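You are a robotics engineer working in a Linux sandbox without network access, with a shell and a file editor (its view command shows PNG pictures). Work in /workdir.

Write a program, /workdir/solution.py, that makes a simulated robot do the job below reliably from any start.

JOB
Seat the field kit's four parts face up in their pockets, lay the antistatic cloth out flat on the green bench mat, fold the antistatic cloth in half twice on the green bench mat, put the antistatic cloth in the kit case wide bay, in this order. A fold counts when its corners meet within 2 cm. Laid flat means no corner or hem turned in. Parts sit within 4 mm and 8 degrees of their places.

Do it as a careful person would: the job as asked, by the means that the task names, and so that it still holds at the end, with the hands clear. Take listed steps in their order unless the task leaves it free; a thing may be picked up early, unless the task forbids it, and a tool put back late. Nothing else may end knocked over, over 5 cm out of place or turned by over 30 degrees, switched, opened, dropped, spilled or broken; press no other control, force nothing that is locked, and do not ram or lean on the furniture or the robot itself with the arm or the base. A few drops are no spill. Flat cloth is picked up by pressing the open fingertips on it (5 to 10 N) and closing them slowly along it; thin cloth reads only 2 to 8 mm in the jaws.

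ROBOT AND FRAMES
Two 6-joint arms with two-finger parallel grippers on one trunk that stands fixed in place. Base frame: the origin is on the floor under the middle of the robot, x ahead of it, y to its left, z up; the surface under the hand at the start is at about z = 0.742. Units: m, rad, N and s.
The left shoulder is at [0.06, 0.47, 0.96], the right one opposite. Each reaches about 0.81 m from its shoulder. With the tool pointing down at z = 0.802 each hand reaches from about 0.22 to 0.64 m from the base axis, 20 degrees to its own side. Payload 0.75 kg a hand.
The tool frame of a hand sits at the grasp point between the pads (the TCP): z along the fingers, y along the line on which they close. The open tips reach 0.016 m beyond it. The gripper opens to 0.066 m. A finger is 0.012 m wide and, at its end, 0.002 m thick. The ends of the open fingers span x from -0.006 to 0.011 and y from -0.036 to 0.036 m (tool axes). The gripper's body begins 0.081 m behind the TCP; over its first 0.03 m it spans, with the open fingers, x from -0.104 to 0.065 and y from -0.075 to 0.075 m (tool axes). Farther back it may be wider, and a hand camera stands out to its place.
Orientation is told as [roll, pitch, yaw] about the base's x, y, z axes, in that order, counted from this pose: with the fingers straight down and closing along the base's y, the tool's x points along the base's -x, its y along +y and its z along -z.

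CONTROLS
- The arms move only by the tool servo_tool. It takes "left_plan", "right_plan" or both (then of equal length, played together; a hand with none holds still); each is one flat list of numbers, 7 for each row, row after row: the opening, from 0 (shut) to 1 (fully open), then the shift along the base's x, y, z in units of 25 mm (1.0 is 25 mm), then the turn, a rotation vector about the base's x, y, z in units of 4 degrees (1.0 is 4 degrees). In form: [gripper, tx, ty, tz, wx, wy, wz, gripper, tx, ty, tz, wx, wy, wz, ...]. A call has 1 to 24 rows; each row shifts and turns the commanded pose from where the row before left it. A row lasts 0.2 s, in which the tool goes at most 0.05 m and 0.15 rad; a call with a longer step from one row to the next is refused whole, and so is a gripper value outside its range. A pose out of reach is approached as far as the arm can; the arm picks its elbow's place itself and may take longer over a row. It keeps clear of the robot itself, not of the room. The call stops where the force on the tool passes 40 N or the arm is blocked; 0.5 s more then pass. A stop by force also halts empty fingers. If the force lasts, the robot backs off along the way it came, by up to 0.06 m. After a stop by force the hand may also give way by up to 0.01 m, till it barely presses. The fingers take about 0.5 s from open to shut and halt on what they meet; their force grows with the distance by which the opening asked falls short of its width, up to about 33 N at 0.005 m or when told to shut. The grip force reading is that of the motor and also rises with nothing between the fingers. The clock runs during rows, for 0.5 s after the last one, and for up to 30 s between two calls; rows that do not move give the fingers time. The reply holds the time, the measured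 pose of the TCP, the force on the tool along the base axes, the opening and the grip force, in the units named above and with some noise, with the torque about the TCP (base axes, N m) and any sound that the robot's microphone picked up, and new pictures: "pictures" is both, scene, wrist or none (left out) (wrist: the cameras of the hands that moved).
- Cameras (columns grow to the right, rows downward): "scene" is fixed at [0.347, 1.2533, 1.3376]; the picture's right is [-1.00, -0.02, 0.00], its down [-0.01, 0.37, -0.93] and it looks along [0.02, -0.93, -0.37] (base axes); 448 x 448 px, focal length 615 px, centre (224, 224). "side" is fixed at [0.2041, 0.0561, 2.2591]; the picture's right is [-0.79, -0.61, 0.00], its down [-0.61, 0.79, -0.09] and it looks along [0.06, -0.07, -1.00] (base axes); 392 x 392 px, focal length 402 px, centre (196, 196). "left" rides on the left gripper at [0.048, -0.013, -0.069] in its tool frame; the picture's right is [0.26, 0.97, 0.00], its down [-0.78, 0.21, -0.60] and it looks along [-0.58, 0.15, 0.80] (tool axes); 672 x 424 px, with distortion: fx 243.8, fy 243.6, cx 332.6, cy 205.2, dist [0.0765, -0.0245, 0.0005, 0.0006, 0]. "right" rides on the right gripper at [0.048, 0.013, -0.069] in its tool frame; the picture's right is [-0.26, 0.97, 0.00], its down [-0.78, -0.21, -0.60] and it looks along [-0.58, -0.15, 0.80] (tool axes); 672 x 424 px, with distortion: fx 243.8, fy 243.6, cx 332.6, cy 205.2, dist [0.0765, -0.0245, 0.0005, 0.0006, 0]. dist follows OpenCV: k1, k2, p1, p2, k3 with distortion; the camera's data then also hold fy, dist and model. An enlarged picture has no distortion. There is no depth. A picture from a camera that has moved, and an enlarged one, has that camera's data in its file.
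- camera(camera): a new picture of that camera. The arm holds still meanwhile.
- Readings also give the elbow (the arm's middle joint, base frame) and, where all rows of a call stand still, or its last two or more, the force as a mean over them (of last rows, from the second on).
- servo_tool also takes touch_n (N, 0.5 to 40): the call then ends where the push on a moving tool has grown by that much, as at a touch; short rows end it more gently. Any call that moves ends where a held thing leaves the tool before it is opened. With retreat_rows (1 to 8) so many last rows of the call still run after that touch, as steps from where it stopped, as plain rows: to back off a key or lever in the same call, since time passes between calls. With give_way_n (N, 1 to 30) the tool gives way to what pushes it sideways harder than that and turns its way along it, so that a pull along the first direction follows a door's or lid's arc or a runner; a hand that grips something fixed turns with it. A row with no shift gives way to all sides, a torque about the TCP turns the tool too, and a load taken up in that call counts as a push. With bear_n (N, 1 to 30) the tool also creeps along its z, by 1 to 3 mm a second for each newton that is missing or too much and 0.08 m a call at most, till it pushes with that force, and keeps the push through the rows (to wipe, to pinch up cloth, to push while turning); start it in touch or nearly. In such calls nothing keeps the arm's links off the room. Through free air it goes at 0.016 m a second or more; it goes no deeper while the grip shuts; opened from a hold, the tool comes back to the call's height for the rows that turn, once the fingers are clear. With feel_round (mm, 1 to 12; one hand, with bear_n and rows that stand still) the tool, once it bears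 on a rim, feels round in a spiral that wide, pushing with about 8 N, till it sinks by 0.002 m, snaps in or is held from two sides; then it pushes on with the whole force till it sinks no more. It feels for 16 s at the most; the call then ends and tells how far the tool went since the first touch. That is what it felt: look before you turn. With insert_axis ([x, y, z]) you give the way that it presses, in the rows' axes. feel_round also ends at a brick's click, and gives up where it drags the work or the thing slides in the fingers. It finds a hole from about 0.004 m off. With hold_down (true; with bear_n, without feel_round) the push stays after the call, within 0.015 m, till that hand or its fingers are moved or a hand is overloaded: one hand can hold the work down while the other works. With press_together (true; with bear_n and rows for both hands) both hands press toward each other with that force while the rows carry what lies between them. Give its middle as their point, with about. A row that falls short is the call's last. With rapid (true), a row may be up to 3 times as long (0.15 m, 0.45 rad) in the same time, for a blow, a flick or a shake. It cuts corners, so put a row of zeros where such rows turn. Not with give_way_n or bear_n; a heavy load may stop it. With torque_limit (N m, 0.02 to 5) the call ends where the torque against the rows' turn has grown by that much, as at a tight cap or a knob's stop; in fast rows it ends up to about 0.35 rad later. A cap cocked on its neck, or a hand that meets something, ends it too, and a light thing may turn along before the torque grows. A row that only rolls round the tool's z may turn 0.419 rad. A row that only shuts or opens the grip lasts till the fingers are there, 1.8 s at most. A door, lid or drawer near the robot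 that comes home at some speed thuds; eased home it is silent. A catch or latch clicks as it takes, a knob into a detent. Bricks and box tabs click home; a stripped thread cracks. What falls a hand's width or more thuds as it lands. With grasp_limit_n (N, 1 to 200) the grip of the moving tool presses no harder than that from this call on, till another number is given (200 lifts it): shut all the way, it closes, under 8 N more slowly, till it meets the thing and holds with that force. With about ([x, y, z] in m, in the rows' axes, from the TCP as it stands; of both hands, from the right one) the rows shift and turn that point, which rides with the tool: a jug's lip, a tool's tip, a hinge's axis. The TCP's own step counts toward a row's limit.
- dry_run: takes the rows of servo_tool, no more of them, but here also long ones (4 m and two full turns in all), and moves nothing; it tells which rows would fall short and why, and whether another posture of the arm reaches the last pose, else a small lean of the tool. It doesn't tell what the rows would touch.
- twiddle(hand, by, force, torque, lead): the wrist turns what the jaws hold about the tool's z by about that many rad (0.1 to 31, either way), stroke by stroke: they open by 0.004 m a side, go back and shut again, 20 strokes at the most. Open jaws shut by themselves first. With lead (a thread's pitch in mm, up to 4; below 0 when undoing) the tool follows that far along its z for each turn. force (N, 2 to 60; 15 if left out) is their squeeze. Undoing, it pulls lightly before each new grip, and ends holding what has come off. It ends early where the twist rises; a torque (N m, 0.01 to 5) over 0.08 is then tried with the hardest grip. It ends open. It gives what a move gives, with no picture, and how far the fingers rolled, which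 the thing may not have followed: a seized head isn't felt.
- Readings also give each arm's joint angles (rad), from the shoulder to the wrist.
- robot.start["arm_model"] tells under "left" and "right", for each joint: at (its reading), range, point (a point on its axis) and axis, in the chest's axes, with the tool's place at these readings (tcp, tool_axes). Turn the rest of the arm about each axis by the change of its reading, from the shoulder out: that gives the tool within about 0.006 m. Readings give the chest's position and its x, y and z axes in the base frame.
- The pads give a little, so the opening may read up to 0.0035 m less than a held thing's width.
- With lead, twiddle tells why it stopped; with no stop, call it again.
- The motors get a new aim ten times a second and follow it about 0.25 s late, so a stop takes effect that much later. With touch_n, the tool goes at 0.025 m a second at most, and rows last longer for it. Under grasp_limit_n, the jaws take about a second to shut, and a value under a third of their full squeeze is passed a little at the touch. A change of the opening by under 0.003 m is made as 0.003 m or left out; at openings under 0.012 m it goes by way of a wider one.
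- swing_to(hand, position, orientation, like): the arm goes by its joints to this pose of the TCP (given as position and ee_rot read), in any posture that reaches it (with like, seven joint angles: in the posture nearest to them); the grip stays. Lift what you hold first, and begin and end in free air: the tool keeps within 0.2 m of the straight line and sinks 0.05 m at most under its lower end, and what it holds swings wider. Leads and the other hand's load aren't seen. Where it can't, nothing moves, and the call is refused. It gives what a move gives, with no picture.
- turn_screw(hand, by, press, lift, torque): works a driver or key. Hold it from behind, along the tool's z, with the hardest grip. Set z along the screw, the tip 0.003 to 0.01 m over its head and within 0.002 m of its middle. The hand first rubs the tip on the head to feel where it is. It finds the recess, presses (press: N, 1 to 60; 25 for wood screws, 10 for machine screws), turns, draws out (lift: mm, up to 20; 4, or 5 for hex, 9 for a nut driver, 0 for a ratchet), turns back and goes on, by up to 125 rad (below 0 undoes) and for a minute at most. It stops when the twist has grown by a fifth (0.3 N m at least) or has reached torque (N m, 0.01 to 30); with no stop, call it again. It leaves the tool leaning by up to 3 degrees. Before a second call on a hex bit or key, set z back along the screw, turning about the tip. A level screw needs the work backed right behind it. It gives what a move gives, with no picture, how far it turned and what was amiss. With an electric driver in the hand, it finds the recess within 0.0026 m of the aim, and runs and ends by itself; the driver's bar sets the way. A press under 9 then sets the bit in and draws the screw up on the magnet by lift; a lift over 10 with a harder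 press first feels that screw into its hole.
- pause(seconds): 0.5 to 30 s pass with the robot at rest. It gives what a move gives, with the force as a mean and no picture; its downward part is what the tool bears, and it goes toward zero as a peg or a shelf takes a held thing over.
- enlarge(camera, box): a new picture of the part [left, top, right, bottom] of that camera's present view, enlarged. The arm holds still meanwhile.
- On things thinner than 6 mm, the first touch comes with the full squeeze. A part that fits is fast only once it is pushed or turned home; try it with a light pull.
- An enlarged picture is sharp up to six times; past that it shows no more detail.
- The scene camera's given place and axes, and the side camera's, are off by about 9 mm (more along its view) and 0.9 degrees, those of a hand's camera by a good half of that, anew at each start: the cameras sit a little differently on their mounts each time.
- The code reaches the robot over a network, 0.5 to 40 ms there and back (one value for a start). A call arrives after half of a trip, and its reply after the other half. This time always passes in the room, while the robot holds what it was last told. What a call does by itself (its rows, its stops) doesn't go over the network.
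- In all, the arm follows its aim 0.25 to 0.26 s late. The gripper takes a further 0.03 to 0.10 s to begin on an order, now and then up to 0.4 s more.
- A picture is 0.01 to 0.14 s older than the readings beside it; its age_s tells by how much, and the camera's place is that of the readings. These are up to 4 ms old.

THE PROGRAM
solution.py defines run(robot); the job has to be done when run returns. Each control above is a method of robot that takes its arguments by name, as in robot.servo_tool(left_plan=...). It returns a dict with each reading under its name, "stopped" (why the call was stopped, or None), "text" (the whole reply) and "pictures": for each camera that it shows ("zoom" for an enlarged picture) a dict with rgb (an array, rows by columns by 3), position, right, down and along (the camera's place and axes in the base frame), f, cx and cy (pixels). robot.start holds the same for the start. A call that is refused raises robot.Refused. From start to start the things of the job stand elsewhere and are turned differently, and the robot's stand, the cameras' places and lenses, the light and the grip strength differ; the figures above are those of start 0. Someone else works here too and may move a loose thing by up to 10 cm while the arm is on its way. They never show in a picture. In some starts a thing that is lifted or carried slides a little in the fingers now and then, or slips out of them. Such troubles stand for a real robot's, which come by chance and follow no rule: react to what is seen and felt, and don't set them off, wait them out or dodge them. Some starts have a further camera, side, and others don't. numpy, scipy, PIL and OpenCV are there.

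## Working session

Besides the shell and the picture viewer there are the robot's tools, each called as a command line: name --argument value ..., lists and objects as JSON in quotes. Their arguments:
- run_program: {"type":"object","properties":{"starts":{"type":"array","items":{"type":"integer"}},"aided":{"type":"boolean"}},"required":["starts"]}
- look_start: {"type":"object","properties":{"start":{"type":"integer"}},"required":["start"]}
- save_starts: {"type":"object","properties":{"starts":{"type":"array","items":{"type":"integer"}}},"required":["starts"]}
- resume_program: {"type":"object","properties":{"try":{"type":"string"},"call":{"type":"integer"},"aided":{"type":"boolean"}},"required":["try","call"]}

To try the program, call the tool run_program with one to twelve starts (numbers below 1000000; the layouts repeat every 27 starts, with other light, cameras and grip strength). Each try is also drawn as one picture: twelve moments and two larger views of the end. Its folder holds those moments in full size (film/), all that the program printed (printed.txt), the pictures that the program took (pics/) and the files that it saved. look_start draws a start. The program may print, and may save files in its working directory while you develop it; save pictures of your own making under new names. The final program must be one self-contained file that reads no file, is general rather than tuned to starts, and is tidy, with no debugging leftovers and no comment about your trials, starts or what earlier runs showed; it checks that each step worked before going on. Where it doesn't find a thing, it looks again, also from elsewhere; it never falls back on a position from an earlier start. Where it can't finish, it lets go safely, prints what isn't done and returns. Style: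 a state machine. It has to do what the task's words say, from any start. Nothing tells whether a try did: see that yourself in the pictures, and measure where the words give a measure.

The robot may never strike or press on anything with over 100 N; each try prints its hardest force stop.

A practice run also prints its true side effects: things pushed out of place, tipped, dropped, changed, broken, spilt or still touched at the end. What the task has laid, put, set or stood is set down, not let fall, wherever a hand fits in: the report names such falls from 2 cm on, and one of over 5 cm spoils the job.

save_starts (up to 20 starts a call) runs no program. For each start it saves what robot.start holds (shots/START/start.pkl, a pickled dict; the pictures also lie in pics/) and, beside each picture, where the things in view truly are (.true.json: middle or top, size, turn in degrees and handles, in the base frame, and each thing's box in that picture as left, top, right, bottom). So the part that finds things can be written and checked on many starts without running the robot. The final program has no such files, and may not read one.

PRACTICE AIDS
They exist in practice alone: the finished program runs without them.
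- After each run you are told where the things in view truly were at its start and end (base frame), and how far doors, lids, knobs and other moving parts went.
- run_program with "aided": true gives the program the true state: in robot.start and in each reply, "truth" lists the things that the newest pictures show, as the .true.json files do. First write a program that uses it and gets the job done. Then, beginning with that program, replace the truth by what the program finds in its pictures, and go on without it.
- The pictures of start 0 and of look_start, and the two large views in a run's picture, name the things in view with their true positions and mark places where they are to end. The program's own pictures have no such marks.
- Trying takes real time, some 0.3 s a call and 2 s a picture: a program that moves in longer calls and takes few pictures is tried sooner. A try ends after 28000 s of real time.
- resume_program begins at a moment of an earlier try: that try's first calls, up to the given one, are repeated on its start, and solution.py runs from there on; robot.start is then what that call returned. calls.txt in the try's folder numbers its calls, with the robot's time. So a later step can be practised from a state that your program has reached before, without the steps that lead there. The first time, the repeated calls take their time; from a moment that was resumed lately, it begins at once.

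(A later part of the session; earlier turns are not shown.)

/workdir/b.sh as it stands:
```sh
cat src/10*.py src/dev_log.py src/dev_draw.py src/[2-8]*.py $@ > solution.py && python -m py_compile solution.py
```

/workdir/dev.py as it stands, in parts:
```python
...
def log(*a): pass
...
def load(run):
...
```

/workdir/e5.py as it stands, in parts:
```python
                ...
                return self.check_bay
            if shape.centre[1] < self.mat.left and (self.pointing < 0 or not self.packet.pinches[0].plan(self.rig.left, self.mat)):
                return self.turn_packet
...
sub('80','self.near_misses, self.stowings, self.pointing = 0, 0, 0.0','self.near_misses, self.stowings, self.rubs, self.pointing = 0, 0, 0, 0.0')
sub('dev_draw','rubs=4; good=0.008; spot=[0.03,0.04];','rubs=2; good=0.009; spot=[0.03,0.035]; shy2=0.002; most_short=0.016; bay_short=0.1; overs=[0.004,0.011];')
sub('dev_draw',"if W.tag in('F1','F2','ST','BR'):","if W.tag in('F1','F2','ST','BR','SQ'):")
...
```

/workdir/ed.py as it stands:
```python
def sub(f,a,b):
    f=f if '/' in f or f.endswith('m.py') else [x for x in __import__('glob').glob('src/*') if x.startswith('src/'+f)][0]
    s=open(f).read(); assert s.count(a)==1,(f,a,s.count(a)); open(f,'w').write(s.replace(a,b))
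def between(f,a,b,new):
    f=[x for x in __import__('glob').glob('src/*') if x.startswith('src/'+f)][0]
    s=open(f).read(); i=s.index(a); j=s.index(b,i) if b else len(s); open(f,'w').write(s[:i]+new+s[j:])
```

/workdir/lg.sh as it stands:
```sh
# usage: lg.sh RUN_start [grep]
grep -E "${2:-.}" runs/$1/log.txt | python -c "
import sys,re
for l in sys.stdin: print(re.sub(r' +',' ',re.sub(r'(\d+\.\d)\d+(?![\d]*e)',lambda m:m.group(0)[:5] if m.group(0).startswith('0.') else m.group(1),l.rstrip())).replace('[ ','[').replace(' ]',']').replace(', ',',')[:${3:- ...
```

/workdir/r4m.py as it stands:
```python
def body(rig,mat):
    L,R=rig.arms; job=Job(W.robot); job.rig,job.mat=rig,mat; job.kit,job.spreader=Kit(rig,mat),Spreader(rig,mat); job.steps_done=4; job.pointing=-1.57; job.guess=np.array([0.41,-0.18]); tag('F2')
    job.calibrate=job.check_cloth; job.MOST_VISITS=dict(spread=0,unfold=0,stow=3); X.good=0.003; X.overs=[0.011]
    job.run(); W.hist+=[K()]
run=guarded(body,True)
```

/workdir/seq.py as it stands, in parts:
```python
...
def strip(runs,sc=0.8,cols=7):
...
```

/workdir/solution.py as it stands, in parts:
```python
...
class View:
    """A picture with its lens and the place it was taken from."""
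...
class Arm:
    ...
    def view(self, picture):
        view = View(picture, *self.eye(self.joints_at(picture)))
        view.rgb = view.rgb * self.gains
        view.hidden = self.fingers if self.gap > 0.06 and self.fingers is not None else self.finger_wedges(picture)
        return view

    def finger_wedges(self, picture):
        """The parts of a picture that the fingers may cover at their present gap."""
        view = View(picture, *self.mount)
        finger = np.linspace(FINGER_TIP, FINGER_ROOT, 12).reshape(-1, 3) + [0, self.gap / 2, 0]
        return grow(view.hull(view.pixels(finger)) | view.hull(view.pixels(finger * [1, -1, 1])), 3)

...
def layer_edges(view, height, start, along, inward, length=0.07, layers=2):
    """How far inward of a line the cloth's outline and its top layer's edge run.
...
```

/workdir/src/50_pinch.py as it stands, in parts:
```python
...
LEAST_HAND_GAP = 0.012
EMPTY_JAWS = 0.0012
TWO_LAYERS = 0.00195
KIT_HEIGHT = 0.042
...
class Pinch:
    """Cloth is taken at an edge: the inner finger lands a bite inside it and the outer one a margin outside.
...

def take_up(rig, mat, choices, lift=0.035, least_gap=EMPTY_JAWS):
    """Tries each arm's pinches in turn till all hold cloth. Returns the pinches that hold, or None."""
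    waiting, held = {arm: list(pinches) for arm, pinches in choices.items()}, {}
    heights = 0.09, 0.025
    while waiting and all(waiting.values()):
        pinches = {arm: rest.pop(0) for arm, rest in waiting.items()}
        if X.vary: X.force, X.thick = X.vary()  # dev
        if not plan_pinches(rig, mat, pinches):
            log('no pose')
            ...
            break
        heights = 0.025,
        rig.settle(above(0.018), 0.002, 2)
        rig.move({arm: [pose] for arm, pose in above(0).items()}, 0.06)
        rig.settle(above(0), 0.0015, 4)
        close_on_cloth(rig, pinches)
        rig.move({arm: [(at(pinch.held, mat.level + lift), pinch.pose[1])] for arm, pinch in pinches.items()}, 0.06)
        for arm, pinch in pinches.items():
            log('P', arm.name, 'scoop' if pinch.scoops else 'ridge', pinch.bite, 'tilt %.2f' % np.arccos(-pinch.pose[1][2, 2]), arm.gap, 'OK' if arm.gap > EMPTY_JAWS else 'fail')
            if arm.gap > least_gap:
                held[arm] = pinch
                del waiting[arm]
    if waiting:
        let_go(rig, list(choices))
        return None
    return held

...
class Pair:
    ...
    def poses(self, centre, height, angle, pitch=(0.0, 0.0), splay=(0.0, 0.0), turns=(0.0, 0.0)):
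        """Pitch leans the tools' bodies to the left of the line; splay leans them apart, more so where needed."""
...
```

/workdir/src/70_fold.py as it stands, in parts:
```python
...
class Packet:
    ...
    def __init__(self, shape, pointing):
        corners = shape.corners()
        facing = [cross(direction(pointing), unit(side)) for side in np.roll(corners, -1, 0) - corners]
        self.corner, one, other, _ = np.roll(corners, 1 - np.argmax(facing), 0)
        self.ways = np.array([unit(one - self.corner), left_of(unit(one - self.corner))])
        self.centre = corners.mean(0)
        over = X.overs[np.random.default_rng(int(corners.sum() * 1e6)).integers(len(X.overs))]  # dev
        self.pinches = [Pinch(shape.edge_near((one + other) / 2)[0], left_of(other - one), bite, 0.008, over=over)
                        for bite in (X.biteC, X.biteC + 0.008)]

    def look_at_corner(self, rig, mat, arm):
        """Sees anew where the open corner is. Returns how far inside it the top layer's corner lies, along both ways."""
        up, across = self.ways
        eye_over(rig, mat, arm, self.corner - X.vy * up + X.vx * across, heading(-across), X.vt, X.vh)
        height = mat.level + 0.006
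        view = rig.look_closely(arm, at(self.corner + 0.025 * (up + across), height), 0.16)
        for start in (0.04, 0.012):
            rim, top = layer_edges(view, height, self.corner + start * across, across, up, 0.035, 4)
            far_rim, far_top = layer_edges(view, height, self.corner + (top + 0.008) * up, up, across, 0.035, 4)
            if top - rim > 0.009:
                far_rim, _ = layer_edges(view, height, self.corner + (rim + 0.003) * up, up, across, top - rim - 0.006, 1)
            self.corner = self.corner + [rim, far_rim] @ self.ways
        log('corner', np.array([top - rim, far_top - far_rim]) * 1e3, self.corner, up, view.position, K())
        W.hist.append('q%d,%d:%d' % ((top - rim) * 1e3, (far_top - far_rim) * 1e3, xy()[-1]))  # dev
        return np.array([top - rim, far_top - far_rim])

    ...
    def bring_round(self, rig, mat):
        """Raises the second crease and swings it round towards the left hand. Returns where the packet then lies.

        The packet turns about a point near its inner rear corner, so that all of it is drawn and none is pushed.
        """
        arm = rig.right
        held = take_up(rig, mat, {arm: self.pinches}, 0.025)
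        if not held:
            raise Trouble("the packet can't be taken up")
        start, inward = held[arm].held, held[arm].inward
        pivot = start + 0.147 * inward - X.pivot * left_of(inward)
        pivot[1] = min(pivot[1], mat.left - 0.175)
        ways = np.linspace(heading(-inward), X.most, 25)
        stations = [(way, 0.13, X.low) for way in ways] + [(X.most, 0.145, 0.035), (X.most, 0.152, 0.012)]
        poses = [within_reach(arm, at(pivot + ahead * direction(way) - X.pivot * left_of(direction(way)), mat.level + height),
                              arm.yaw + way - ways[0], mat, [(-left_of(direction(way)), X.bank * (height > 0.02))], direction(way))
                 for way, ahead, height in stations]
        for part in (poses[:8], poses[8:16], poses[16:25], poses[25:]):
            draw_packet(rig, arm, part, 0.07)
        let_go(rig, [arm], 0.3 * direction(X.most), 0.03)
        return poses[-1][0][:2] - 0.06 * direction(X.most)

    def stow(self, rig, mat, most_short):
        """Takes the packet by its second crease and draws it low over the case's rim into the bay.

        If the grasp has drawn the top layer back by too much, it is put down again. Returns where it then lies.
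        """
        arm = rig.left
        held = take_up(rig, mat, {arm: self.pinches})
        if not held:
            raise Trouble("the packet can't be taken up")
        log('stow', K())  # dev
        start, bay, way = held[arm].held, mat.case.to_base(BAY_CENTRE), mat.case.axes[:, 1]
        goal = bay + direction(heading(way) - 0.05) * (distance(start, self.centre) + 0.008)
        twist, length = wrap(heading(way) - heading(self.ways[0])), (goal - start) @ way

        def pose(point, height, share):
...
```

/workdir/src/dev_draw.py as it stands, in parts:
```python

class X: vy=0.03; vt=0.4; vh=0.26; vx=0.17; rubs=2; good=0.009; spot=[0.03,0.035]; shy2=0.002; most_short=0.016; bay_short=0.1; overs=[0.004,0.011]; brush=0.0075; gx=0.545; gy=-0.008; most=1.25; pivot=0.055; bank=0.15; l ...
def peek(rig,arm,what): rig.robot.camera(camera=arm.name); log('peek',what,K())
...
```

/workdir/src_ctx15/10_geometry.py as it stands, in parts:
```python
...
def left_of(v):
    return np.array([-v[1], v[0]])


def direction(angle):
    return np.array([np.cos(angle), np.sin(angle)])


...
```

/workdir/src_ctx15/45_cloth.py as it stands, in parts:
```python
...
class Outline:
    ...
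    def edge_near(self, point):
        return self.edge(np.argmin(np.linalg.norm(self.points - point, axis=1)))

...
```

```bash
cd /workdir; cat src/30_rig.py; cat src/45_cloth.py
```

```text
# ---------------------------------------------------------------- arms

HAND_BALLS = np.array([[0, 0, -0.02, 0.015], [0, 0, -0.06, 0.035], [0, 0, -0.11, 0.045], [0, 0.05, -0.11, 0.032],
                       [0, -0.05, -0.11, 0.032], [-0.075, 0, -0.12, 0.038], [0.046, 0, -0.095, 0.025],
                       [0, 0, -0.165, 0.045], [0, 0, -0.215, 0.045]])

FINGER_TIP = np.array([[-0.0025, 0, 0.016], [0.0074, 0, 0.016], [0.0074, 0.002, 0.016]])
FINGER_ROOT = np.array([[-0.03, 0, -0.075], [0.024, 0, -0.05], [0.026, 0.05, -0.055]])


class Arm:
    """One arm. Poses are those of the point between the fingertips, corrected by the calibration."""

    TIP = np.array([0.0025, 0.0, TIP_LENGTH])
    SLACK = np.array([0.002, 0.008, 0.005, 0.003, 0.004, 0.002])

    def __init__(self, name, start):
        self.name = name
        self.side = 1 if name == "left" else -1
        self.kin = Kinematics(start["arm_model"][name], np.array(start["chest position"]))
        self.offsets = np.zeros(6)
        self.trail = np.zeros(6)
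        self.opening = FULL_OPENING
        self.yaw = 0.0
        self.gains = np.ones(3, np.float32)
        self.fingers = None
        self.read(start)
        position, axes = self.kin.forward(self.joints)
        eye, eye_axes = self.told_eye(start["pictures"][name])
        self.told_mount = (eye - position) @ axes, axes.T @ eye_axes
        self.mount = self.told_mount

    @staticmethod
    def told_eye(picture):
        axes = np.array([picture["right"], picture["down"], picture["along"]]).T
        return np.array(picture["position"]), Rotation.from_matrix(axes).as_matrix()

    def read(self, reply):
        axes = Rotation.from_euler("xyz", reply[self.name + "_ee_rot"]).as_matrix() @ TOOL_DOWN
        self.joints = self.kin.inverse(np.array(reply[self.name + "_position"]), axes)
        self.gap = reply[self.name + "_finger_gap"]

    def pose(self):
        position, axes = self.kin.forward(self.joints + self.offsets)
        return position + axes @ self.TIP, axes

    def joints_for(self, tip, axes):
        return self.kin.inverse(tip - axes @ self.TIP, axes) - self.offsets

    def reaches(self, tip, axes):
        return self.kin.allows(self.joints_for(tip, axes))

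    def bearing(self, point):
        return heading(np.asarray(point)[:2] - self.kin.shoulder[:2])

    def leaning(self, tip, yaw, least=0.0, most=0.8):
        """The most upright pose facing along yaw that reaches the point, or None."""
        for tilt in np.arange(least, most + 0.01, 0.05):
            if self.reaches(tip, tool_axes(yaw, tilt)):
                return tip, tool_axes(yaw, tilt)
        return None

    def joints_at(self, picture):
        eye, eye_axes = self.told_eye(picture)
        axes = eye_axes @ self.told_mount[1].T
        return self.kin.inverse(eye - axes @ self.told_mount[0], axes)

    def eye(self, joints):
        position, axes = self.kin.forward(joints + self.offsets)
        return position + axes @ self.mount[0], axes @ self.mount[1]

    def view(self, picture):
        view = View(picture, *self.eye(self.joints_at(picture)))
        view.rgb = view.rgb * self.gains
        view.hidden = self.fingers if self.gap > 0.06 and self.fingers is not None else self.finger_wedges(picture)
        return view

    def finger_wedges(self, picture):
        """The parts of a picture that the fingers may cover at their present gap."""
        view = View(picture, *self.mount)
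        finger = np.linspace(FINGER_TIP, FINGER_ROOT, 12).reshape(-1, 3) + [0, self.gap / 2, 0]
        return grow(view.hull(view.pixels(finger)) | view.hull(view.pixels(finger * [1, -1, 1])), 3)

    def rows(self, poses, opening):
        """Servo rows through the poses; each joint is led by the slack that it trails with."""
        joints = self.joints
        position, axes = self.kin.forward(joints + self.SLACK * self.trail)
        rows = []
        for pose in poses:
            wanted = joints if pose is None else self.joints_for(*pose)
            self.trail = np.clip(self.trail + (wanted - joints) / 0.003, -1, 1)
            joints = wanted
            next_position, next_axes = self.kin.forward(joints + self.SLACK * self.trail)
            shift, spin = next_position - position, turn_vector(next_axes @ axes.T)
            shift *= min(1, 0.049 / (np.linalg.norm(shift) + 1e-9))
            spin *= min(1, 0.148 / (np.linalg.norm(spin) + 1e-9))
            position, axes = position + shift, turn(spin) @ axes
            rows += [opening / FULL_OPENING, *(shift / 0.025), *(spin / np.radians(4))]
        return [float(value) for value in rows]


def hand_gap(one, other):
    """The room between two grippers in these poses."""
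    first, second = (tip + HAND_BALLS[:, :3] @ axes.T for tip, axes in (one, other))
    return (np.linalg.norm(first[:, None] - second, axis=-1) - HAND_BALLS[:, 3] - HAND_BALLS[:, 3:]).min()


class Rig:
    """Both arms and the calls that move them."""

    ROW_TIME = 0.2
    MOST_ROWS = 24

    def __init__(self, robot):
        self.robot = robot
        self.left, self.right = Arm("left", robot.start), Arm("right", robot.start)
        self.arms = self.left, self.right

    def play(self, poses, **options):
        """Plays equally long lists of poses (None: stand still). Returns why it stopped, or None."""
        done, setbacks = 0, 0
        while done < len(next(iter(poses.values()))):
            plans = {arm.name + "_plan": arm.rows(path[done:done + self.MOST_ROWS], arm.opening)
                     for arm, path in poses.items()}
            reply = self.robot.servo_tool(**plans, **options)
            for arm in self.arms:
                arm.read(reply)
            if not reply["stopped"]:
                short = re.search(r"out of reach[^\n]*? row (\d+)", reply["text"])
                if short: log('SHORT', reply["text"][short.start():][:170].split('\n')[0].replace('approached as far as the arm can', ''))  # dev
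                done += int(short.group(1)) if short else self.MOST_ROWS
                continue
            row = re.search(r"in row (\d+)", reply["stopped"])
            setbacks += 1
            if not row or setbacks > 2 or "left the tool" not in reply["stopped"]:
                return reply["stopped"]
            done += int(row.group(1)) - 1
        return None

    def shift(self, steps, **options):
        """Plays plain rows, each an opening, a shift and perhaps a turn of the commanded pose."""
        def row(opening, shift, spin=np.zeros(3)):
            share = 1 / max(np.linalg.norm(shift) / 0.025, np.linalg.norm(spin) / 0.14, 1)
            return [float(value) for value in (opening / FULL_OPENING, *(share * shift / 0.025), *(share * spin / np.radians(4)))]
        reply = self.robot.servo_tool(**options, **{arm.name + "_plan": sum((row(*step) for step in rows), [])
                                                    for arm, rows in steps.items()})
        for arm in self.arms:
            arm.read(reply)
        for arm, rows in steps.items():
            arm.opening = rows[-1][0]
        return reply["stopped"]

    def move(self, paths, speed=0.18, **options):
        """Moves the given arms together through their waypoints, in straight lines."""
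        poses = {arm: [] for arm in paths}
        last = {arm: arm.pose() for arm in paths}
        for goals in zip(*paths.values()):
            steps = {arm: (goal[0] - last[arm][0], turn_vector(goal[1] @ last[arm][1].T))
                     for arm, goal in zip(paths, goals)}
            count = max(int(np.ceil(max(np.linalg.norm(shift) / (speed * self.ROW_TIME), np.linalg.norm(spin) / 0.12, 1)))
                        for shift, spin in steps.values())
            for (arm, (shift, spin)), goal in zip(steps.items(), goals):
                tip, axes = last[arm]
                poses[arm] += [(tip + shift * s, turn(spin * s) @ axes) for s in np.arange(1, count + 1) / count]
                last[arm] = goal
        return self.play(poses, **options)

    def travel(self, goals, speed=0.22):
        """A move through free air. After a stop the hands rise a little and try once more."""
        if self.move({arm: [goal] for arm, goal in goals.items()}, speed):
            steps = {arm: 0.03 * (UP - at(direction(arm.bearing(arm.pose()[0])), 0)) for arm in goals}
            self.move({arm: [(arm.pose()[0] + step, arm.pose()[1])] for arm, step in steps.items()})
            stop = self.move({arm: [goal] for arm, goal in goals.items()}, speed / 2)
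            if stop:
                raise Trouble("on the way: " + stop)

    def settle(self, goals, within=0.0015, tries=5):
        """Corrects what friction leaves between the tools and their goals."""
        for _ in range(tries):
            astray = {arm: [goal] for arm, goal in goals.items() if self.miss(arm, goal) > within}
            if not astray or self.move(astray):
                break

    def creep(self, arm, tip, ways):
        """Goes the last millimetres only forwards along the ways, so that no joint turns back against its friction."""
        for _ in range(10):
            left = np.maximum(ways @ (tip - arm.pose()[0]), 0)
            left *= left > [X.close, X.close, 0.001]
            if not left.any() or self.shift({arm: [(arm.opening, 0.6 * left @ ways)]}):
                break
        return tip - arm.pose()[0]

    @staticmethod
    def miss(arm, goal):
        tip, axes = arm.pose()
        return max(np.linalg.norm(goal[0] - tip), 0.08 * np.linalg.norm(turn_vector(goal[1] @ axes.T)))

    def grip(self, openings, rows=1, **options):
        for arm, opening in openings.items():
            arm.opening = float(np.clip(opening, 0, FULL_OPENING))
        return self.play({arm: [None] * rows for arm in openings}, **options)

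    def picture(self, arm):
        self.grip({arm: arm.opening})
        return self.robot.camera(camera=arm.name)["pictures"][arm.name]

    def look(self, arm):
        return arm.view(self.picture(arm))

    def look_closely(self, arm, point, size):
        """An enlarged view of about this size round a point."""
        view = self.look(arm)
        half = np.array([1.58, 1.0]) * size / 2 * view.focal / np.linalg.norm(point - view.position)
        middle = np.clip(view.pixels(point), half, view.rgb.shape[1::-1] - half - 1)
        box = [int(value) for value in (*(middle - half), *(middle + half))]
        picture = self.robot.enlarge(camera=arm.name, box=box)["pictures"]["zoom"]
        closer = View(picture, view.position, view.axes)
        closer.rgb, closer.hidden = closer.rgb * arm.gains, arm.finger_wedges(picture)
        return closer


# ---------------------------------------------------------------- seeing the cloth

CLOTH_SIDE = 0.345


def cloth_mask(rgb):
    red, blue, bright = tints(rgb)
    return (red > 0.2) & (blue > -0.07) & (blue > 0.3 * red - 0.25) & (bright > 35)


def bench_mask(rgb):
    red, blue, bright = tints(rgb)
    return mat_mask(rgb) | ((abs(red - 0.13) < 0.15) & (blue < -0.1) & (bright > 60))


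def chart_cloth(views, mat):
    """Where the views show cloth and where bare bench; the steepest view of a place counts most."""
    chart = Chart((mat.near - 0.1, mat.right - 0.38), (mat.far + 0.08, mat.left + 0.33), mat.level + 0.002, 0.0015)
    cloth = bench = total = 0
    shown_rgb = 0  # dev
    for view in views:
        rgb, shown = chart.draw(view)
        sight = chart.points - view.position
        weight = shrink(shown & (rgb.max(-1) > 38), 3) * (sight[..., 2] / np.linalg.norm(sight, axis=-1)) ** 12
        cloth, bench, total = cloth + weight * cloth_mask(rgb), bench + weight * bench_mask(rgb), total + weight
        shown_rgb = shown_rgb + weight[..., None] * rgb  # dev
    charted(chart, shown_rgb / (total[..., None] + 1e-20), mat)  # dev
    return chart, grow(shrink(grow(cloth > total / 2, 2), 3), 1), bench > total / 2


class Tip:
    """A corner of an outline."""

    def __init__(self, index, point, inward, angle):
        self.index, self.point, self.inward, self.angle = index, point, inward, angle
        self.square = 1.3 < angle < 1.92


class Outline:
    """The cloth's outline on the bench, anticlockwise in even steps."""

    STEP = 0.003

    def __init__(self, points):
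        points = gaussian_filter1d(points, 1.2, axis=0, mode="wrap")
        self.area = cross(points, np.roll(points, -1, 0)).sum() / 2
        points, self.area = points[::int(np.sign(self.area))], abs(self.area)
        points = np.vstack([points, points[:1]])
        way = np.r_[0, np.cumsum(np.linalg.norm(np.diff(points, axis=0), axis=1))]
        self.points = np.stack([np.interp(np.arange(0, way[-1], self.STEP), way, axis) for axis in points.T], 1)
        self.centre = self.points.mean(0)
        self.cover = self.area / CLOTH_SIDE ** 2
        self.length = np.linalg.norm(self.points[:, None] - self.points, axis=-1).max()
        back, ahead = (np.roll(self.points, shift, 0) - self.points for shift in (13, -13))
        angles = np.arctan2(cross(ahead, back), (back * ahead).sum(1)) % (2 * np.pi)
        self.tips = []
        for i in np.argsort(angles):
            if self.tips and angles[i] > 2.5:
                break
            if all(distance(self.points[i], tip.point) > 0.03 for tip in self.tips):
                self.tips.append(Tip(i, self.points[i], unit(unit(back[i]) + unit(ahead[i])), angles[i]))

    def point(self, index):
        return self.points[index % len(self.points)]

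    def holds(self, point):
        return cv2.pointPolygonTest(self.points.astype(np.float32), (float(point[0]), float(point[1])), False) > 0

    def edge(self, index):
        """The outline's point at this index and the way into the cloth from there."""
        return self.point(index + np.arange(-1, 2)).mean(0), left_of(unit(self.point(index + 6) - self.point(index - 6)))

    def edge_near(self, point):
        return self.edge(np.argmin(np.linalg.norm(self.points - point, axis=1)))

    def bow(self, first, last):
        piece = self.point(np.arange(min(first, last), max(first, last) + 1))
        return abs(cross(piece - piece[0], unit(piece[-1] - piece[0]))).max()

    def straight_from(self, tip, sense):
        """The index where the straight edge that leaves this corner ends, and the corner there, if any."""
        steps = 8
        while steps < 135 and self.bow(tip.index, tip.index + sense * steps) < 0.005 + 0.04 * steps * self.STEP:
            steps += 1
        ahead = {(sense * (other.index - tip.index)) % len(self.points): other for other in self.tips}
        ends = [count for count in ahead if max(steps - 14, 0) < count <= steps + 2]
        if ends:
            return tip.index + sense * max(ends), ahead[max(ends)]
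        return tip.index + sense * max(steps - 8, 6), None

    def corners(self):
        """The corners of the four-sided figure that fits: near left, near right, far right, far left."""
        box = cv2.boxPoints(cv2.minAreaRect(self.points.astype(np.float32))).astype(float)
        box = box[np.argsort([heading(corner - box.mean(0)) for corner in box])]
        lines = []
        for start, end in zip(box, np.roll(box, -1, 0)):
            along = (self.points - start) @ (end - start) / distance(start, end) ** 2
            side = self.points[(along > 0.1) & (along < 0.9) & (cross(unit(end - start), self.points - start) < 0.05)]
            side = side if len(side) > 5 else np.array([start, end])
            lines.append((side.mean(0), np.linalg.svd(side - side.mean(0))[2][0]))
        found = np.array([p + u * cross(q - p, v) / cross(u, v) for (p, u), (q, v) in zip(np.roll(lines, 1, 0), lines)])
        return np.roll(found, -np.argmax(found @ [-1, 1]), 0)

    def corner_near(self, guess, ways):
        """Where the two edges that run along these ways from near the guess would meet, and their true ways."""
        lines = []
        for way, other in (ways, ways[::-1]):
            along, across = (self.points - guess) @ way, (self.points - guess) @ other
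            side = self.points[(along > 0.03) & (along < 0.14) & (abs(across) < 0.04)]
            if len(side) < 15:
                raise Trouble("the cloth's corner isn't where it should be")
            line = np.linalg.svd(side - side.mean(0))[2][0]
            lines.append((side.mean(0), line * np.sign(line @ way)))
        (p, u), (q, v) = lines
        return p + u * cross(q - p, v) / cross(u, v), np.array([u, v])


def overhead(arm, target, tilt, height=1.35):
    """A pose from which the hand's camera looks down on the target."""
    bearing = arm.bearing(target)
    radius = np.clip(distance(target, arm.kin.shoulder) - 0.10, 0.2, 0.405 if arm.side < 0 else 0.355)
    return hanging_from(at(arm.kin.shoulder[:2] + radius * direction(bearing), height), tool_axes(bearing, tilt), arm)


def see_cloth(rig, mat, guess):
    """The cloth's outline; looks again from elsewhere while it isn't seen whole from above."""
    left, right = rig.arms
    left.opening = right.opening = FULL_OPENING
    rig.travel({left: overhead(left, mat.centre + [-0.05, 0.05], 0.15), right: overhead(right, guess, -0.15)})
    views = [rig.look(left)]
    if guess[1] > mat.left:
        rig.travel({left: overhead(left, guess, 0.1)})
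        views.append(rig.look(left))
    for elsewhere in (mat.centre + [0, -0.35], mat.centre, mat.centre + [0.1, 0.15], None):
        for tilt in (-0.15, 0.25):
            rig.travel({right: overhead(right, guess, tilt)})
            views.append(rig.look(right))
        chart, cloth, _ = chart_cloth(views, mat)
        patches = blobs(cloth, 3000)
        shape = Outline(chart.places(outline(patches[0]))) if patches else None
        if shape and (elsewhere is None or distance(shape.centre, guess) < 0.15):
            seen(rig, shape)  # dev
            return shape
        guess = shape.centre if shape else elsewhere
    raise Trouble("the cloth isn't to be seen")


def glance(rig, arm, mat, target):
    """The cloth's outline as one hand sees it from above the target."""
    arm.opening = FULL_OPENING
    rig.travel({arm: overhead(arm, target, 0.15, 1.28)})
    chart, cloth, _ = chart_cloth([rig.look(arm)], mat)
    patches = blobs(cloth, 3000)
    if not patches:
        raise Trouble("the cloth isn't to be seen")
    seen(rig, None)  # dev
    return Outline(chart.places(outline(patches[0])))
```

```bash
cd /workdir; for s in 56 57 59; do echo == $s; cut -c1-200 runs/088_start$s/printed.txt | tail -7; sh lg.sh 088_start$s 'STOP|TROUBLE| P |SEEN' 90 | sed 's/\[\[.*//' | cut -d' ' -f2- | tr '\n' ';' | sed 's/scoop //g; s/tilt //g' | cut -c1-2200; echo; done
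```

```text
== 56
spread: the cloth slipped out of a hand
not done: laying the cloth flat, folding it once, folding it again, stowing it
532 h2 d4 k4 d3 k5 h9 b1 d3 h8 k5
t45 SEEN 1 heap 0.28 0.28 ;t71 P right 0.028 0.06 0.002 OK;t92 SEEN 2 drag 0.41 0.45 ;t104 STOP stopped in row 1 (left hand): the held thing left the tool; the commanded pos;t110 STOP stopped in row 1 (left hand): the held thing left the tool; the commanded pos;t111 STOP stopped in row 2 (right hand): the held thing left the tool; the commanded po;t114 STOP stopped in row 1 (left hand): the held thing left the tool; the commanded po;t124 P left 0.028 0.06 0.002 OK;t124 P right 0.02 0.07 0.002 OK;t145 SEEN 3 kite 0.44 0.45 ;t172 P right 0.028 0.06 0.002 OK;t193 SEEN 4 drag 0.39 0.42 ;t212 STOP stopped in row 1 (left hand): the held thing left the tool; the commanded po;t213 STOP stopped in row 1 (right hand): the held thing left the tool; the commanded p;t217 STOP stopped in row 2 (right hand): the held thing left the tool; the commanded p;t227 P left 0.028 0.06 0.002 OK;t227 P right 0.02 0.07 0.002 OK;t246 SEEN 5 kite 0.52 0.54 ;t262 STOP stopped in row 1 (left hand): the held thing left the tool; the commanded po;t267 STOP stopped in row 2 (right hand): the held thing left the tool; the commanded p;t277 P left 0.02 0.07 0.002 OK;t277 P right 0.02 0.07 0.001 fail;t298 P right 0.028 0.07 0.002 OK;t318 SEEN 6 hem 0.92 0.96 ;t338 STOP stopped in row 1 (right hand): the held thing left the tool; the commanded p;t343 P left 0.02 0.07 0.001 OK;t343 P right 0.02 0.07 0.001 OK;t348 TROUBLE the cloth slipped out of a hand;t376 SEEN 7 back 0.17 0.18 ;t408 P right 0.028 0.06 0.002 OK;t430 SEEN 8 drag 0.40 0.42 ;t453 P left 0.02 0.12 0.001 OK;t453 P right 0.02 0.12 0.001 OK;t473 SEEN 9 hem 0.85 0.91 ;t488 STOP stopped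 in row 1 (left hand): the held thing left the tool; the commanded po;t491 STOP stopped in row 1 (left hand): the held thing left the tool; the commanded po;t494 STOP stopped in row 1 (left hand): the held thing left the tool; the commanded po;t495 STOP stopped in row 2 (right hand): the held thing left the tool; the commanded p;t505 P left 0.028 0.06 0.002 OK;t505 P right 0.02 0.07 0.001 OK;t526 SEEN 10 kite 0.57 0.59 ;

== 57
spread: the cloth slipped out of a hand
spread: the cloth slipped out of a hand
not done: laying the cloth flat, folding it once, folding it again, stowing it
526 h2 d4 k6 h7 h1 d2 d3 k5 s3
t45 SEEN 1 heap 0.25 0.25 ;t71 P right 0.028 0.06 0.002 OK;t92 SEEN 2 drag 0.40 0.42 ;t115 STOP stopped in row 1 (left hand): the held thing left the tool; the commanded po;t118 STOP stopped in row 3 (left hand): the held thing left the tool; the commanded po;t119 P left 0.028 0.21 0.0 fail;t119 P right 0.02 0.07 0.002 OK;t143 STOP stopped in row 2 (left hand): the held thing left the tool; the commanded po;t146 STOP stopped in row 1 (left hand): the held thing left the tool; the commanded po;t149 STOP stopped in row 1 (left hand): the held thing left the tool; the commanded po;t158 P left 0.042 0.25 0.002 OK;t178 SEEN 3 kite 0.67 0.67 ;t194 STOP stopped in row 1 (right hand): the held thing left the tool; the commanded p;t206 P left 0.02 0.60 0.001 OK;t206 P right 0.02 0.07 0.001 OK;t216 TROUBLE the cloth slipped out of a hand;t235 SEEN 4 hem 0.77 0.78 ;t264 P left 0.02 0.12 0.001 OK;t264 P right 0.02 0.07 0.001 OK;t267 TROUBLE the cloth slipped out of a hand;t292 SEEN 5 hem 0.17 0.18 ;t318 P right 0.028 0.06 0.002 OK;t340 SEEN 6 drag 0.24 0.26 ;t366 P right 0.028 0.06 0.003 OK;t388 SEEN 7 drag 0.37 0.38 ;t402 STOP stopped in row 1 (right hand): the held thing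 left the tool; the commanded p;t409 STOP stopped in row 1 (left hand): the held thing left the tool; the commanded po;t411 STOP stopped in row 1 (right hand): the held thing left the tool; the commanded p;t419 STOP stopped in row 3 (left hand): the held thing left the tool; the commanded po;t420 P left 0.028 0.06 0.0 fail;t420 P right 0.02 0.07 0.0 fail;t433 STOP stopped in row 1 (left hand): the held thing left the tool; the commanded po;t441 STOP stopped in row 1 (left hand): the held thing left the tool; the commanded po;t450 P left 0.042 0.11 0.001 OK;t450 P right 0.028 0.06 0.001 OK;t471 SEEN 8 kite 0.51 0.53 ;t499 P right ridge 0.044 0.00 0.002 OK;t520 SEEN 9 side 0.36 0.37 ;

== 59
spread: the cloth slipped out of a hand
spread: the cloth slipped out of a hand
not done: laying the cloth flat, folding it once, folding it again, stowing it
544 h2 d3 k6 h7 h9 b2 d3 d4 k6
t45 SEEN 1 heap 0.26 0.26 ;t70 P right 0.028 0.06 0.002 OK;t91 SEEN 2 drag 0.37 0.40 ;t126 P left 0.028 0.06 0.002 OK;t126 P right 0.02 0.07 0.0 fail;t142 STOP stopped in row 2 (right hand): the held thing left the tool; the commanded p;t149 P right 0.028 0.06 0.002 OK;t169 SEEN 3 kite 0.64 0.66 ;t189 STOP stopped in row 1 (right hand): the held thing left the tool; the commanded p;t200 P left 0.02 0.36 0.002 OK;t200 P right 0.02 0.07 0.0 fail;t222 P right 0.028 0.06 0.001 OK;t233 TROUBLE the cloth slipped out of a hand;t253 SEEN 4 hem 0.79 0.81 ;t269 STOP stopped in row 1 (left hand): the held thing left the tool; the commanded po;t271 STOP stopped in row 1 (right hand): the held thing left the tool; the commanded p;t277 P left 0.02 0.07 0.001 OK;t277 P right 0.02 0.07 0.002 OK;t296 SEEN 5 hem 0.96 0.99 ;t317 STOP stopped in row 1 (left hand): the held thing left the tool; the commanded po;t319 STOP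 stopped in row 2 (right hand): the held thing left the tool; the commanded p;t324 P left 0.02 0.07 0.001 OK;t324 P right 0.02 0.07 0.0 fail;t340 STOP stopped in row 2 (right hand): the held thing left the tool; the commanded p;t354 P right 0.028 0.06 0.002 OK;t358 TROUBLE the cloth slipped out of a hand;t385 SEEN 6 back 0.21 0.22 ;t403 STOP stopped in row 1 (right hand): the held thing left the tool; the commanded p;t409 P right 0.028 0.06 0.003 OK;t431 SEEN 7 drag 0.33 0.35 ;t458 P right 0.028 0.06 0.002 OK;t479 SEEN 8 drag 0.46 0.47 ;t496 STOP stopped in row 1 (left hand): the held thing left the tool; the commanded po;t500 STOP stopped in row 1 (left hand): the held thing left the tool; the commanded po;t518 P left 0.028 0.06 0.002 OK;t518 P right 0.02 0.07 0.001 OK;t538 SEEN 9 kite 0.64 0.65 ;
```

```bash
cd /workdir; cat > t_.py <<'E'
import glob,re,collections
# two-handed takes: gaps and whether the next carry slipped
rows=[]
for f in sorted(glob.glob('runs/0[78]*_start*/log.txt')):
    if int(f[5:8])<75: continue
    last={}; 
    for l in open(f):
        w=l.split()
        if len(w)<3: continue
        if w[2]=='P' and w[-1]=='OK': last[w[3]]=(w[4],float(w[5]),float(w[8]))
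        if w[2]=='TROUBLE' and 'slipped' in l and len(last)==2: rows.append((f[5:-8],1,last)); last={}
        if w[2]=='SEEN':
            if len(last)==2: rows.append((f[5:-8],0,last))
            last={}
b=collections.defaultdict(lambda:[0,0]); per=collections.defaultdict(lambda:[0,0])
for n,s,l in rows:
    k=min(l.values(),key=lambda v:v[2]); b[k[0],round(k[2],4)][0]+=1; b[k[0],round(k[2],4)][1]+=s; per[n][0]+=1; per[n][1]+=s
print(sorted(b.items())); print([(n,v) for n,v in per.items() if v[1]], len(per))
E
python t_.py; cat > t2.py <<'E'
from dev import *
for run,t0,t1 in (('088_start56',343,349),('088_start57',206,217),('088_start57',264,268),('088_start59',222,234),('088_start59',354,359)):
    L,extra=pickle.load(open('runs/%s/log.pkl'%run,'rb')); print(run)
    for n,kw,r in L:
        if 'left_position' in r and t0-1<=r['time']<=t1: print('  ',round(r['time']),len(kw.get('left_plan',[]))//7,(np.array(r['left_position'])*1e3).round(),(np.array(r['right_position'])*1e3).round(),r['left_finger_gap'],r['right_finger_gap'],r['left_grasp_force'],(r['stopped'] or '')[:60])
E
python t2.py
```

```text
[(('ridge', 0.0019), [1, 0]), (('ridge', 0.002), [1, 0]), (('ridge', 0.0021), [2, 0]), (('ridge', 0.0022), [11, 0]), (('ridge', 0.0023), [5, 0]), (('ridge', 0.0024), [2, 0]), (('ridge', 0.0026), [4, 0]), (('ridge', 0.0027), [8, 0]), (('ridge', 0.0028), [5, 0]), (('ridge', 0.0029), [3, 0]), (('ridge', 0.003), [2, 0]), (('scoop', 0.0013), [3, 1]), (('scoop', 0.0014), [16, 4]), (('scoop', 0.0015), [23, 2]), (('scoop', 0.0016), [11, 2]), (('scoop', 0.0017), [11, 0]), (('scoop', 0.0018), [38, 0]), (('scoop', 0.0019), [37, 2]), (('scoop', 0.002), [17, 0]), (('scoop', 0.0021), [11, 0]), (('scoop', 0.0022), [8, 0]), (('scoop', 0.0023), [6, 0]), (('scoop', 0.0024), [4, 0]), (('scoop',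 0.0025), [4, 0]), (('scoop', 0.0026), [2, 0]), (('scoop', 0.0035), [1, 0])]
[('075_start17', [6, 1]), ('075_start20', [7, 1]), ('075_start8', [7, 1]), ('076_start32', [5, 1]), ('076_start34', [11, 1]), ('084_start45', [10, 1]), ('088_start56', [6, 1]), ('088_start57', [4, 2]), ('088_start59', [5, 2])] 45
088_start56
   342 3 [308.  11. 759.] [ 310. -263.  761.] 0.0016 0.0018 32.5 
   343 3 [309.  10. 788.] [ 311. -260.  796.] 0.0016 0.0018 33.1 
   348 20 [ 665.   17. 1116.] [ 660. -253. 1125.] 0.001 0.0017 33.1 
   349 2 [ 653.   27. 1168.] [ 660. -253. 1125.] 0.066 0.0017 0.2 
088_start57
   206 4 [ 325. -138.  771.] [ 455. -349.  785.] 0.0015 0.0019 29.2 
   209 16 [ 280.  -51. 1137.] [ 278. -289. 1143.] 0.0015 0.0015 28.7 
   211 3 [ 279.  -51. 1137.] [ 278. -289. 1142.] 0.0015 0.0015 29.3 
   216 24 [587. -31. 787.] [ 606. -281.  792.] 0.0011 0.0015 28.4 
088_start57
   264 3 [321. -40. 780.] [ 304. -297.  799.] 0.0019 0.0019 11.1 
   267 13 [ 280.  -45. 1130.] [ 270. -290. 1134.] 0.0019 0.0011 10.8 
088_start59
   222 0 [542.  95. 792.] [325. -80. 786.] 0.0026 0.0014 3.3 
   226 18 [ 278.   70. 1138.] [ 271. -197. 1142.] 0.0027 0.0012 3.1 
   227 3 [ 278.   70. 1138.] [ 271. -197. 1142.] 0.0027 0.0014 3.1 
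   233 24 [599.  80. 786.] [ 604. -211.  794.] 0.0027 0.001 3.7 
088_start59
   354 0 [313.  73. 792.] [ 314. -214.  791.] 0.001 0.002 24.9 
   358 18 [ 658.   74. 1106.] [ 664. -210. 1121.] 0.001 0.002 25.2 
   359 2 [ 662.   71. 1152.] [ 664. -210. 1121.] 0.066 0.002 0.1 
```

```bash
cd /workdir; grep -h ' P ' runs/0[78]*_start*/log.txt | awk '{print $9}' | sort -n | uniq -c | head -20 | tr '\n' ';'; echo; cat > t2.py <<'E'
from dev import *
import glob
for run in sorted(glob.glob('runs/088_start*'))+['runs/084_start45']:
    L,extra=pickle.load(open('%s/log.pkl'%run,'rb')); out=[]
    for side in('left','right'):
        seq=[]
        for n,kw,r in L:
            if side+'_finger_gap' not in r: continue
            g=r[side+'_finger_gap']
            if g<0.004: seq.append('%d%s'%(round(g*1e4),'!' if r['stopped'] and side in r['stopped'] and 'left the tool' in r['stopped'] else ''))
            elif seq:
                if min(int(s.strip('!')) for s in seq)<13: out.append(side[0]+':'+','.join(seq[-8:]))
                seq=[]
    print(run[5:],*out)
E
python t2.py
```

```text
     92 0.0;      1 0.0001;      1 0.0002;      5 0.0003;      3 0.0004;      4 0.0006;      6 0.0007;      7 0.0008;      2 0.0009;      5 0.001;      3 0.0011;     10 0.0012;      8 0.0013;     21 0.0014;     38 0.0015;     44 0.0016;     36 0.0017;    106 0.0018;     79 0.0019;     80 0.002;
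088_start52 l:0,0,0 r:15,15,12 r:0,0,0
088_start53
088_start54 r:0,0,0
088_start55 r:26,15,0!,0
088_start56 l:17,16,16,10 r:10,10,10
088_start57 l:0,0!,0 l:19,15,15,15,15,11 l:15,0!,0 r:37,26,19,11 r:0,0,0
088_start58
088_start59 l:10,10,10,10,10,10,10,10 r:0,0,0 r:0,0,0 r:15,14,12,14,10 r:0,0,0
088_start60 l:0,0,0 l:14,0!,0 r:0,0,0
088_start61 l:0,0!,0
088_start62 r:0,0,0
088_start70 r:14,14,12
084_start45 r:0,0,0!,0 r:35,28,14,10 r:0,0,0!,0 r:0,0,0 r:10,7!,7
```

```bash
cd /workdir; cp -r src src_ctx16; cat ed.py; grep -n EMPTY_JAWS src/*.py | cut -c1-150; cat > t.py <<'E'
from ed import *
sub('50','EMPTY_JAWS = 0.0012\n','EMPTY_JAWS = 0.0005\nONE_LAYER = 0.0012\n')
sub('50','lift=0.035, least_gap=EMPTY_JAWS','lift=0.035, least_gap=ONE_LAYER')
sub('50',"'OK' if arm.gap > EMPTY_JAWS","'OK' if arm.gap > least_gap")
between('70','        over = X.overs','    def look_at_corner','''        self.middle_pinches, self.corner_pinches = (
            [Pinch(shape.edge_near(other + share * (one - other))[0], left_of(other - one), bite, 0.008, over=X.overslide)
             for bite in (X.biteC, X.biteC + 0.008)] for share in (0.5, X.share))

''')
sub('70','''        held = take_up(rig, mat, {arm: self.pinches}, 0.025)''','''        held = take_up(rig, mat, {arm: self.corner_pinches}, 0.025)''')
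sub('70','''        held = take_up(rig, mat, {arm: self.pinches})''','''        held = take_up(rig, mat, {arm: self.middle_pinches})''')
sub('80','self.packet.pinches[0]','self.packet.middle_pinches[0]')
sub('70','stations = [(way, 0.13, X.low) for way in ways] + [(X.most, 0.145, 0.035), (X.most, 0.152, 0.012)]','stations = [(way, X.radius, X.low) for way in ways] + [(X.most, 0.15, 0.025), (X.most, 0.154, 0.012)]')
sub('70','''        return poses[-1][0][:2] - 0.06 * direction(X.most)''','''        return poses[-1][0][:2] - 0.07 * direction(X.most + 0.6)''')
sub('dev_draw','overs=[0.004,0.011];','overslide=0.008; share=0.24; radius=0.14;')
sub('dev_draw','pivot=0.055; bank=0.15; low=0.06;','pivot=0.01; bank=0.1; low=0.04;')
E
python t.py; sed -n '/^class Packet/,/def rub_forward/p' src/70_fold.py
```

```text
def sub(f,a,b):
    f=f if '/' in f or f.endswith('m.py') else [x for x in __import__('glob').glob('src/*') if x.startswith('src/'+f)][0]
    s=open(f).read(); assert s.count(a)==1,(f,a,s.count(a)); open(f,'w').write(s.replace(a,b))
def between(f,a,b,new):
    f=[x for x in __import__('glob').glob('src/*') if x.startswith('src/'+f)][0]
    s=open(f).read(); i=s.index(a); j=s.index(b,i) if b else len(s); open(f,'w').write(s[:i]+new+s[j:])
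src/50_pinch.py:7:EMPTY_JAWS = 0.0012
src/50_pinch.py:158:def take_up(rig, mat, choices, lift=0.035, least_gap=EMPTY_JAWS):
src/50_pinch.py:183:            log('P', arm.name, 'scoop' if pinch.scoops else 'ridge', pinch.bite, 'tilt %.2f' % np.arccos(-pinch.pose[1][2, 2]), ar
src/50_pinch.py:238:        if min(arm.gap for arm in self.rig.arms) < EMPTY_JAWS:
src/50_pinch.py:249:    holding = [arm for arm in rig.arms if arm.opening == 0 and arm.gap > EMPTY_JAWS]
src/70_fold.py:190:        if rig.move({arm: [station(*step)]}, 0.08) or arm.gap < EMPTY_JAWS:
src/70_fold.py:311:    if rig.move({arm: poses}, speed) or arm.gap < EMPTY_JAWS:
class Packet:
    """The twice folded cloth, whose second crease faces about the way given as pointing."""

    def __init__(self, shape, pointing):
        corners = shape.corners()
        facing = [cross(direction(pointing), unit(side)) for side in np.roll(corners, -1, 0) - corners]
        self.corner, one, other, _ = np.roll(corners, 1 - np.argmax(facing), 0)
        self.ways = np.array([unit(one - self.corner), left_of(unit(one - self.corner))])
        self.centre = corners.mean(0)
        self.middle_pinches, self.corner_pinches = (
            [Pinch(shape.edge_near(other + share * (one - other))[0], left_of(other - one), bite, 0.008, over=X.overslide)
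             for bite in (X.biteC, X.biteC + 0.008)] for share in (0.5, X.share))

    def look_at_corner(self, rig, mat, arm):
        """Sees anew where the open corner is. Returns how far inside it the top layer's corner lies, along both ways."""
        up, across = self.ways
        eye_over(rig, mat, arm, self.corner - X.vy * up + X.vx * across, heading(-across), X.vt, X.vh)
        height = mat.level + 0.006
        view = rig.look_closely(arm, at(self.corner + 0.025 * (up + across), height), 0.16)
        for start in (0.04, 0.012):
            rim, top = layer_edges(view, height, self.corner + start * across, across, up, 0.035, 4)
            far_rim, far_top = layer_edges(view, height, self.corner + (top + 0.008) * up, up, across, 0.035, 4)
            if top - rim > 0.009:
                far_rim, _ = layer_edges(view, height, self.corner + (rim + 0.003) * up, up, across, top - rim - 0.006, 1)
            self.corner = self.corner + [rim, far_rim] @ self.ways
        log('corner', np.array([top - rim, far_top - far_rim]) * 1e3, self.corner, up, view.position, K())
        W.hist.append('q%d,%d:%d' % ((top - rim) * 1e3, (far_top - far_rim) * 1e3, xy()[-1]))  # dev
        return np.array([top - rim, far_top - far_rim])

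    def rub_forward(self, rig, mat, short):
```

```bash
cd /workdir; cat dev.py | head -40; sh b.sh res.py r4m.py; cat > t2.py <<'E'
from dev import *
import re,glob
import solution as S
S.log=lambda *a:None
for run in sorted(glob.glob('runs/08[5-8]_start*')):
    ls=[l for l in open(run+'/log.txt') if l.split()[2:3]==['corner']]
    if not ls: continue
    L,rig,V,extra=load(run[5:]); out=[]
    for l in ls:
        i=max(j for j in range(int(l.split()[0])+1) if L[j][0]=='enlarge'); arm=getattr(rig,L[i][1]['camera'])
        pic=L[i-1][2]['pictures'][arm.name]; zp=L[i][2]['pictures']['zoom']; arm.gap=0.066
        v=arm.view(pic); c=S.View(zp,v.position,v.axes); c.rgb=c.rgb*arm.gains; c.hidden=arm.finger_wedges(zp)
        nums=[np.array([float(x) for x in m.split()]) for m in re.findall(r'\[([^\[\],]*)\]',l)]
        corner,up=nums[1],nums[2]; across=S.left_of(up); k=np.array(eval(l[l.index('[['):])); h=extra['mat'][-1]+0.006
        res=[]
        for start,length in((0.012,0.035),(0.004,0.025),(0.002,0.02)):
            try: rim,top=S.layer_edges(c,h,corner+start*across,across,up,length,4); res.append('%d'%((top-rim)*1e3))
            except S.Trouble: res.append('x')
        u=k[:,:2]@up; out.append('%s:%s t%d/%d'%(arm.name[0],','.join(res),u[np.argmax(k[:,2])]-u.min(),np.ptp(u)))
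    print(run[5:],' | '.join(out))
E
python t2.py
```

```text
import glob,pickle,sys
import numpy as np
exec([l for l in open('/workdir/src/dev_draw.py') if l.startswith('class X')][0])
def log(*a): pass
class W: pass
exec(''.join(open(f).read() for f in sorted(glob.glob('/workdir/src/[0-9]*.py'))))
np.set_printoptions(suppress=True,precision=4,linewidth=170)
class FakeRobot:
    def __init__(s,start): s.start=start
def load(run):
    L,extra=pickle.load(open(glob.glob(f'/workdir/runs/{run}')[0]+'/log.pkl','rb'))
    for n,kw,r in L:
        for p in r['pictures'].values(): p['rgb']=cv2.imdecode(p['rgb'],1)
    st=L[0][2]
    if 'arm_model' not in st or 'left' not in st['pictures'] or 'right' not in st['pictures']: st=pickle.load(open('/workdir/shots/%s/start.pkl'%run.split('start')[1],'rb'))
    rig=Rig(FakeRobot(st))
    for a in rig.arms:
        if extra and a.name in extra: a.offsets,a.mount,a.gains=extra[a.name][:3]; a.fingers=(list(extra[a.name])+[None])[3]
    V={}
    for i,(n,kw,r) in enumerate(L):
        if 'left_position' in r: [a.read(r) for a in rig.arms]
        if n in('camera','enlarge') and kw['camera'] in('left','right'):
            a=getattr(rig,kw['camera']); V[i]=a.view(list(r['pictures'].values())[0]); V[i].pose=a.pose(); V[i].gap=a.gap; V[i].arm=a.name; V[i].truth={t['name']:t for t in r.get('truth') or []}
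    return L,rig,V,extra
def ortho(v,x0,x1,y0,y1,z,res):
    X,Y=np.meshgrid(np.arange(x1,x0,-res),np.arange(y1,y0,-res),indexing='ij')
    px=v.pixels(np.stack([X,Y,np.full_like(X,z)],-1)).astype(np.float32)
    return np.clip(cv2.remap(v.rgb,px[...,0],px[...,1],cv2.INTER_CUBIC),0,255).astype(np.uint8)
def show(ims,cols,out='/workdir/v/a.png',sc=1):
    h=max(i.shape[0] for i in ims); w=max(i.shape[1] for i in ims)
    ims=[cv2.copyMakeBorder(np.clip(i,0,255).astype(np.uint8),0,h-i.shape[0]+2,0,w-i.shape[1]+2,0) for i in ims]
    while len(ims)%cols: ims.append(np.zeros_like(ims[0]))
    m=np.vstack([np.hstack(ims[r:r+cols]) for r in range(0,len(ims),cols)])[:,:,::-1]
    cv2.imwrite(out,m if sc==1 else cv2.resize(m,None,fx=sc,fy=sc,interpolation=cv2.INTER_AREA))

def calls(L,rig,ids,arms=('left','right')):
    for i in ids:
        n,kw,r=L[i]
        if 'left_position' not in r: print(i,n); continue
        for a in rig.arms:
086_start4 r:11,13,16 t21/21 | r:7,9,11 t15/15 | r:6,7,8 t9/13 | r:4,5,7 t9/12 | l:4,4,6 t7/7
088_start52 r:14,16,16 t14/14 | r:0,0,0 t0/12 | r:0,0,0 t1/8 | l:0,3,3 t0/6
088_start54 r:22,22,22 t21/21 | r:0,0,0 t2/6 | r:5,3,2 t4/7 | l:9,8,8 t9/10
088_start55 r:3,3,3 t2/6 | r:5,6,7 t9/9 | l:9,9,10 t11/11
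088_start58 r:14,12,11 t5/10 | r:0,0,0 t0/27 | r:5,4,3 t3/23 | l:7,6,6 t4/9
088_start61 r:11,10,10 t7/7 | r:5,5,5 t3/11 | r:5,4,3 t2/15 | l:5,5,5 t3/15
088_start62 r:14,7,0 t0/11 | r:12,4,0 t0/28 | r:4,0,0 t0/44 | r:5,8,1 t0/45 | l:8,6,3 t0/50
```

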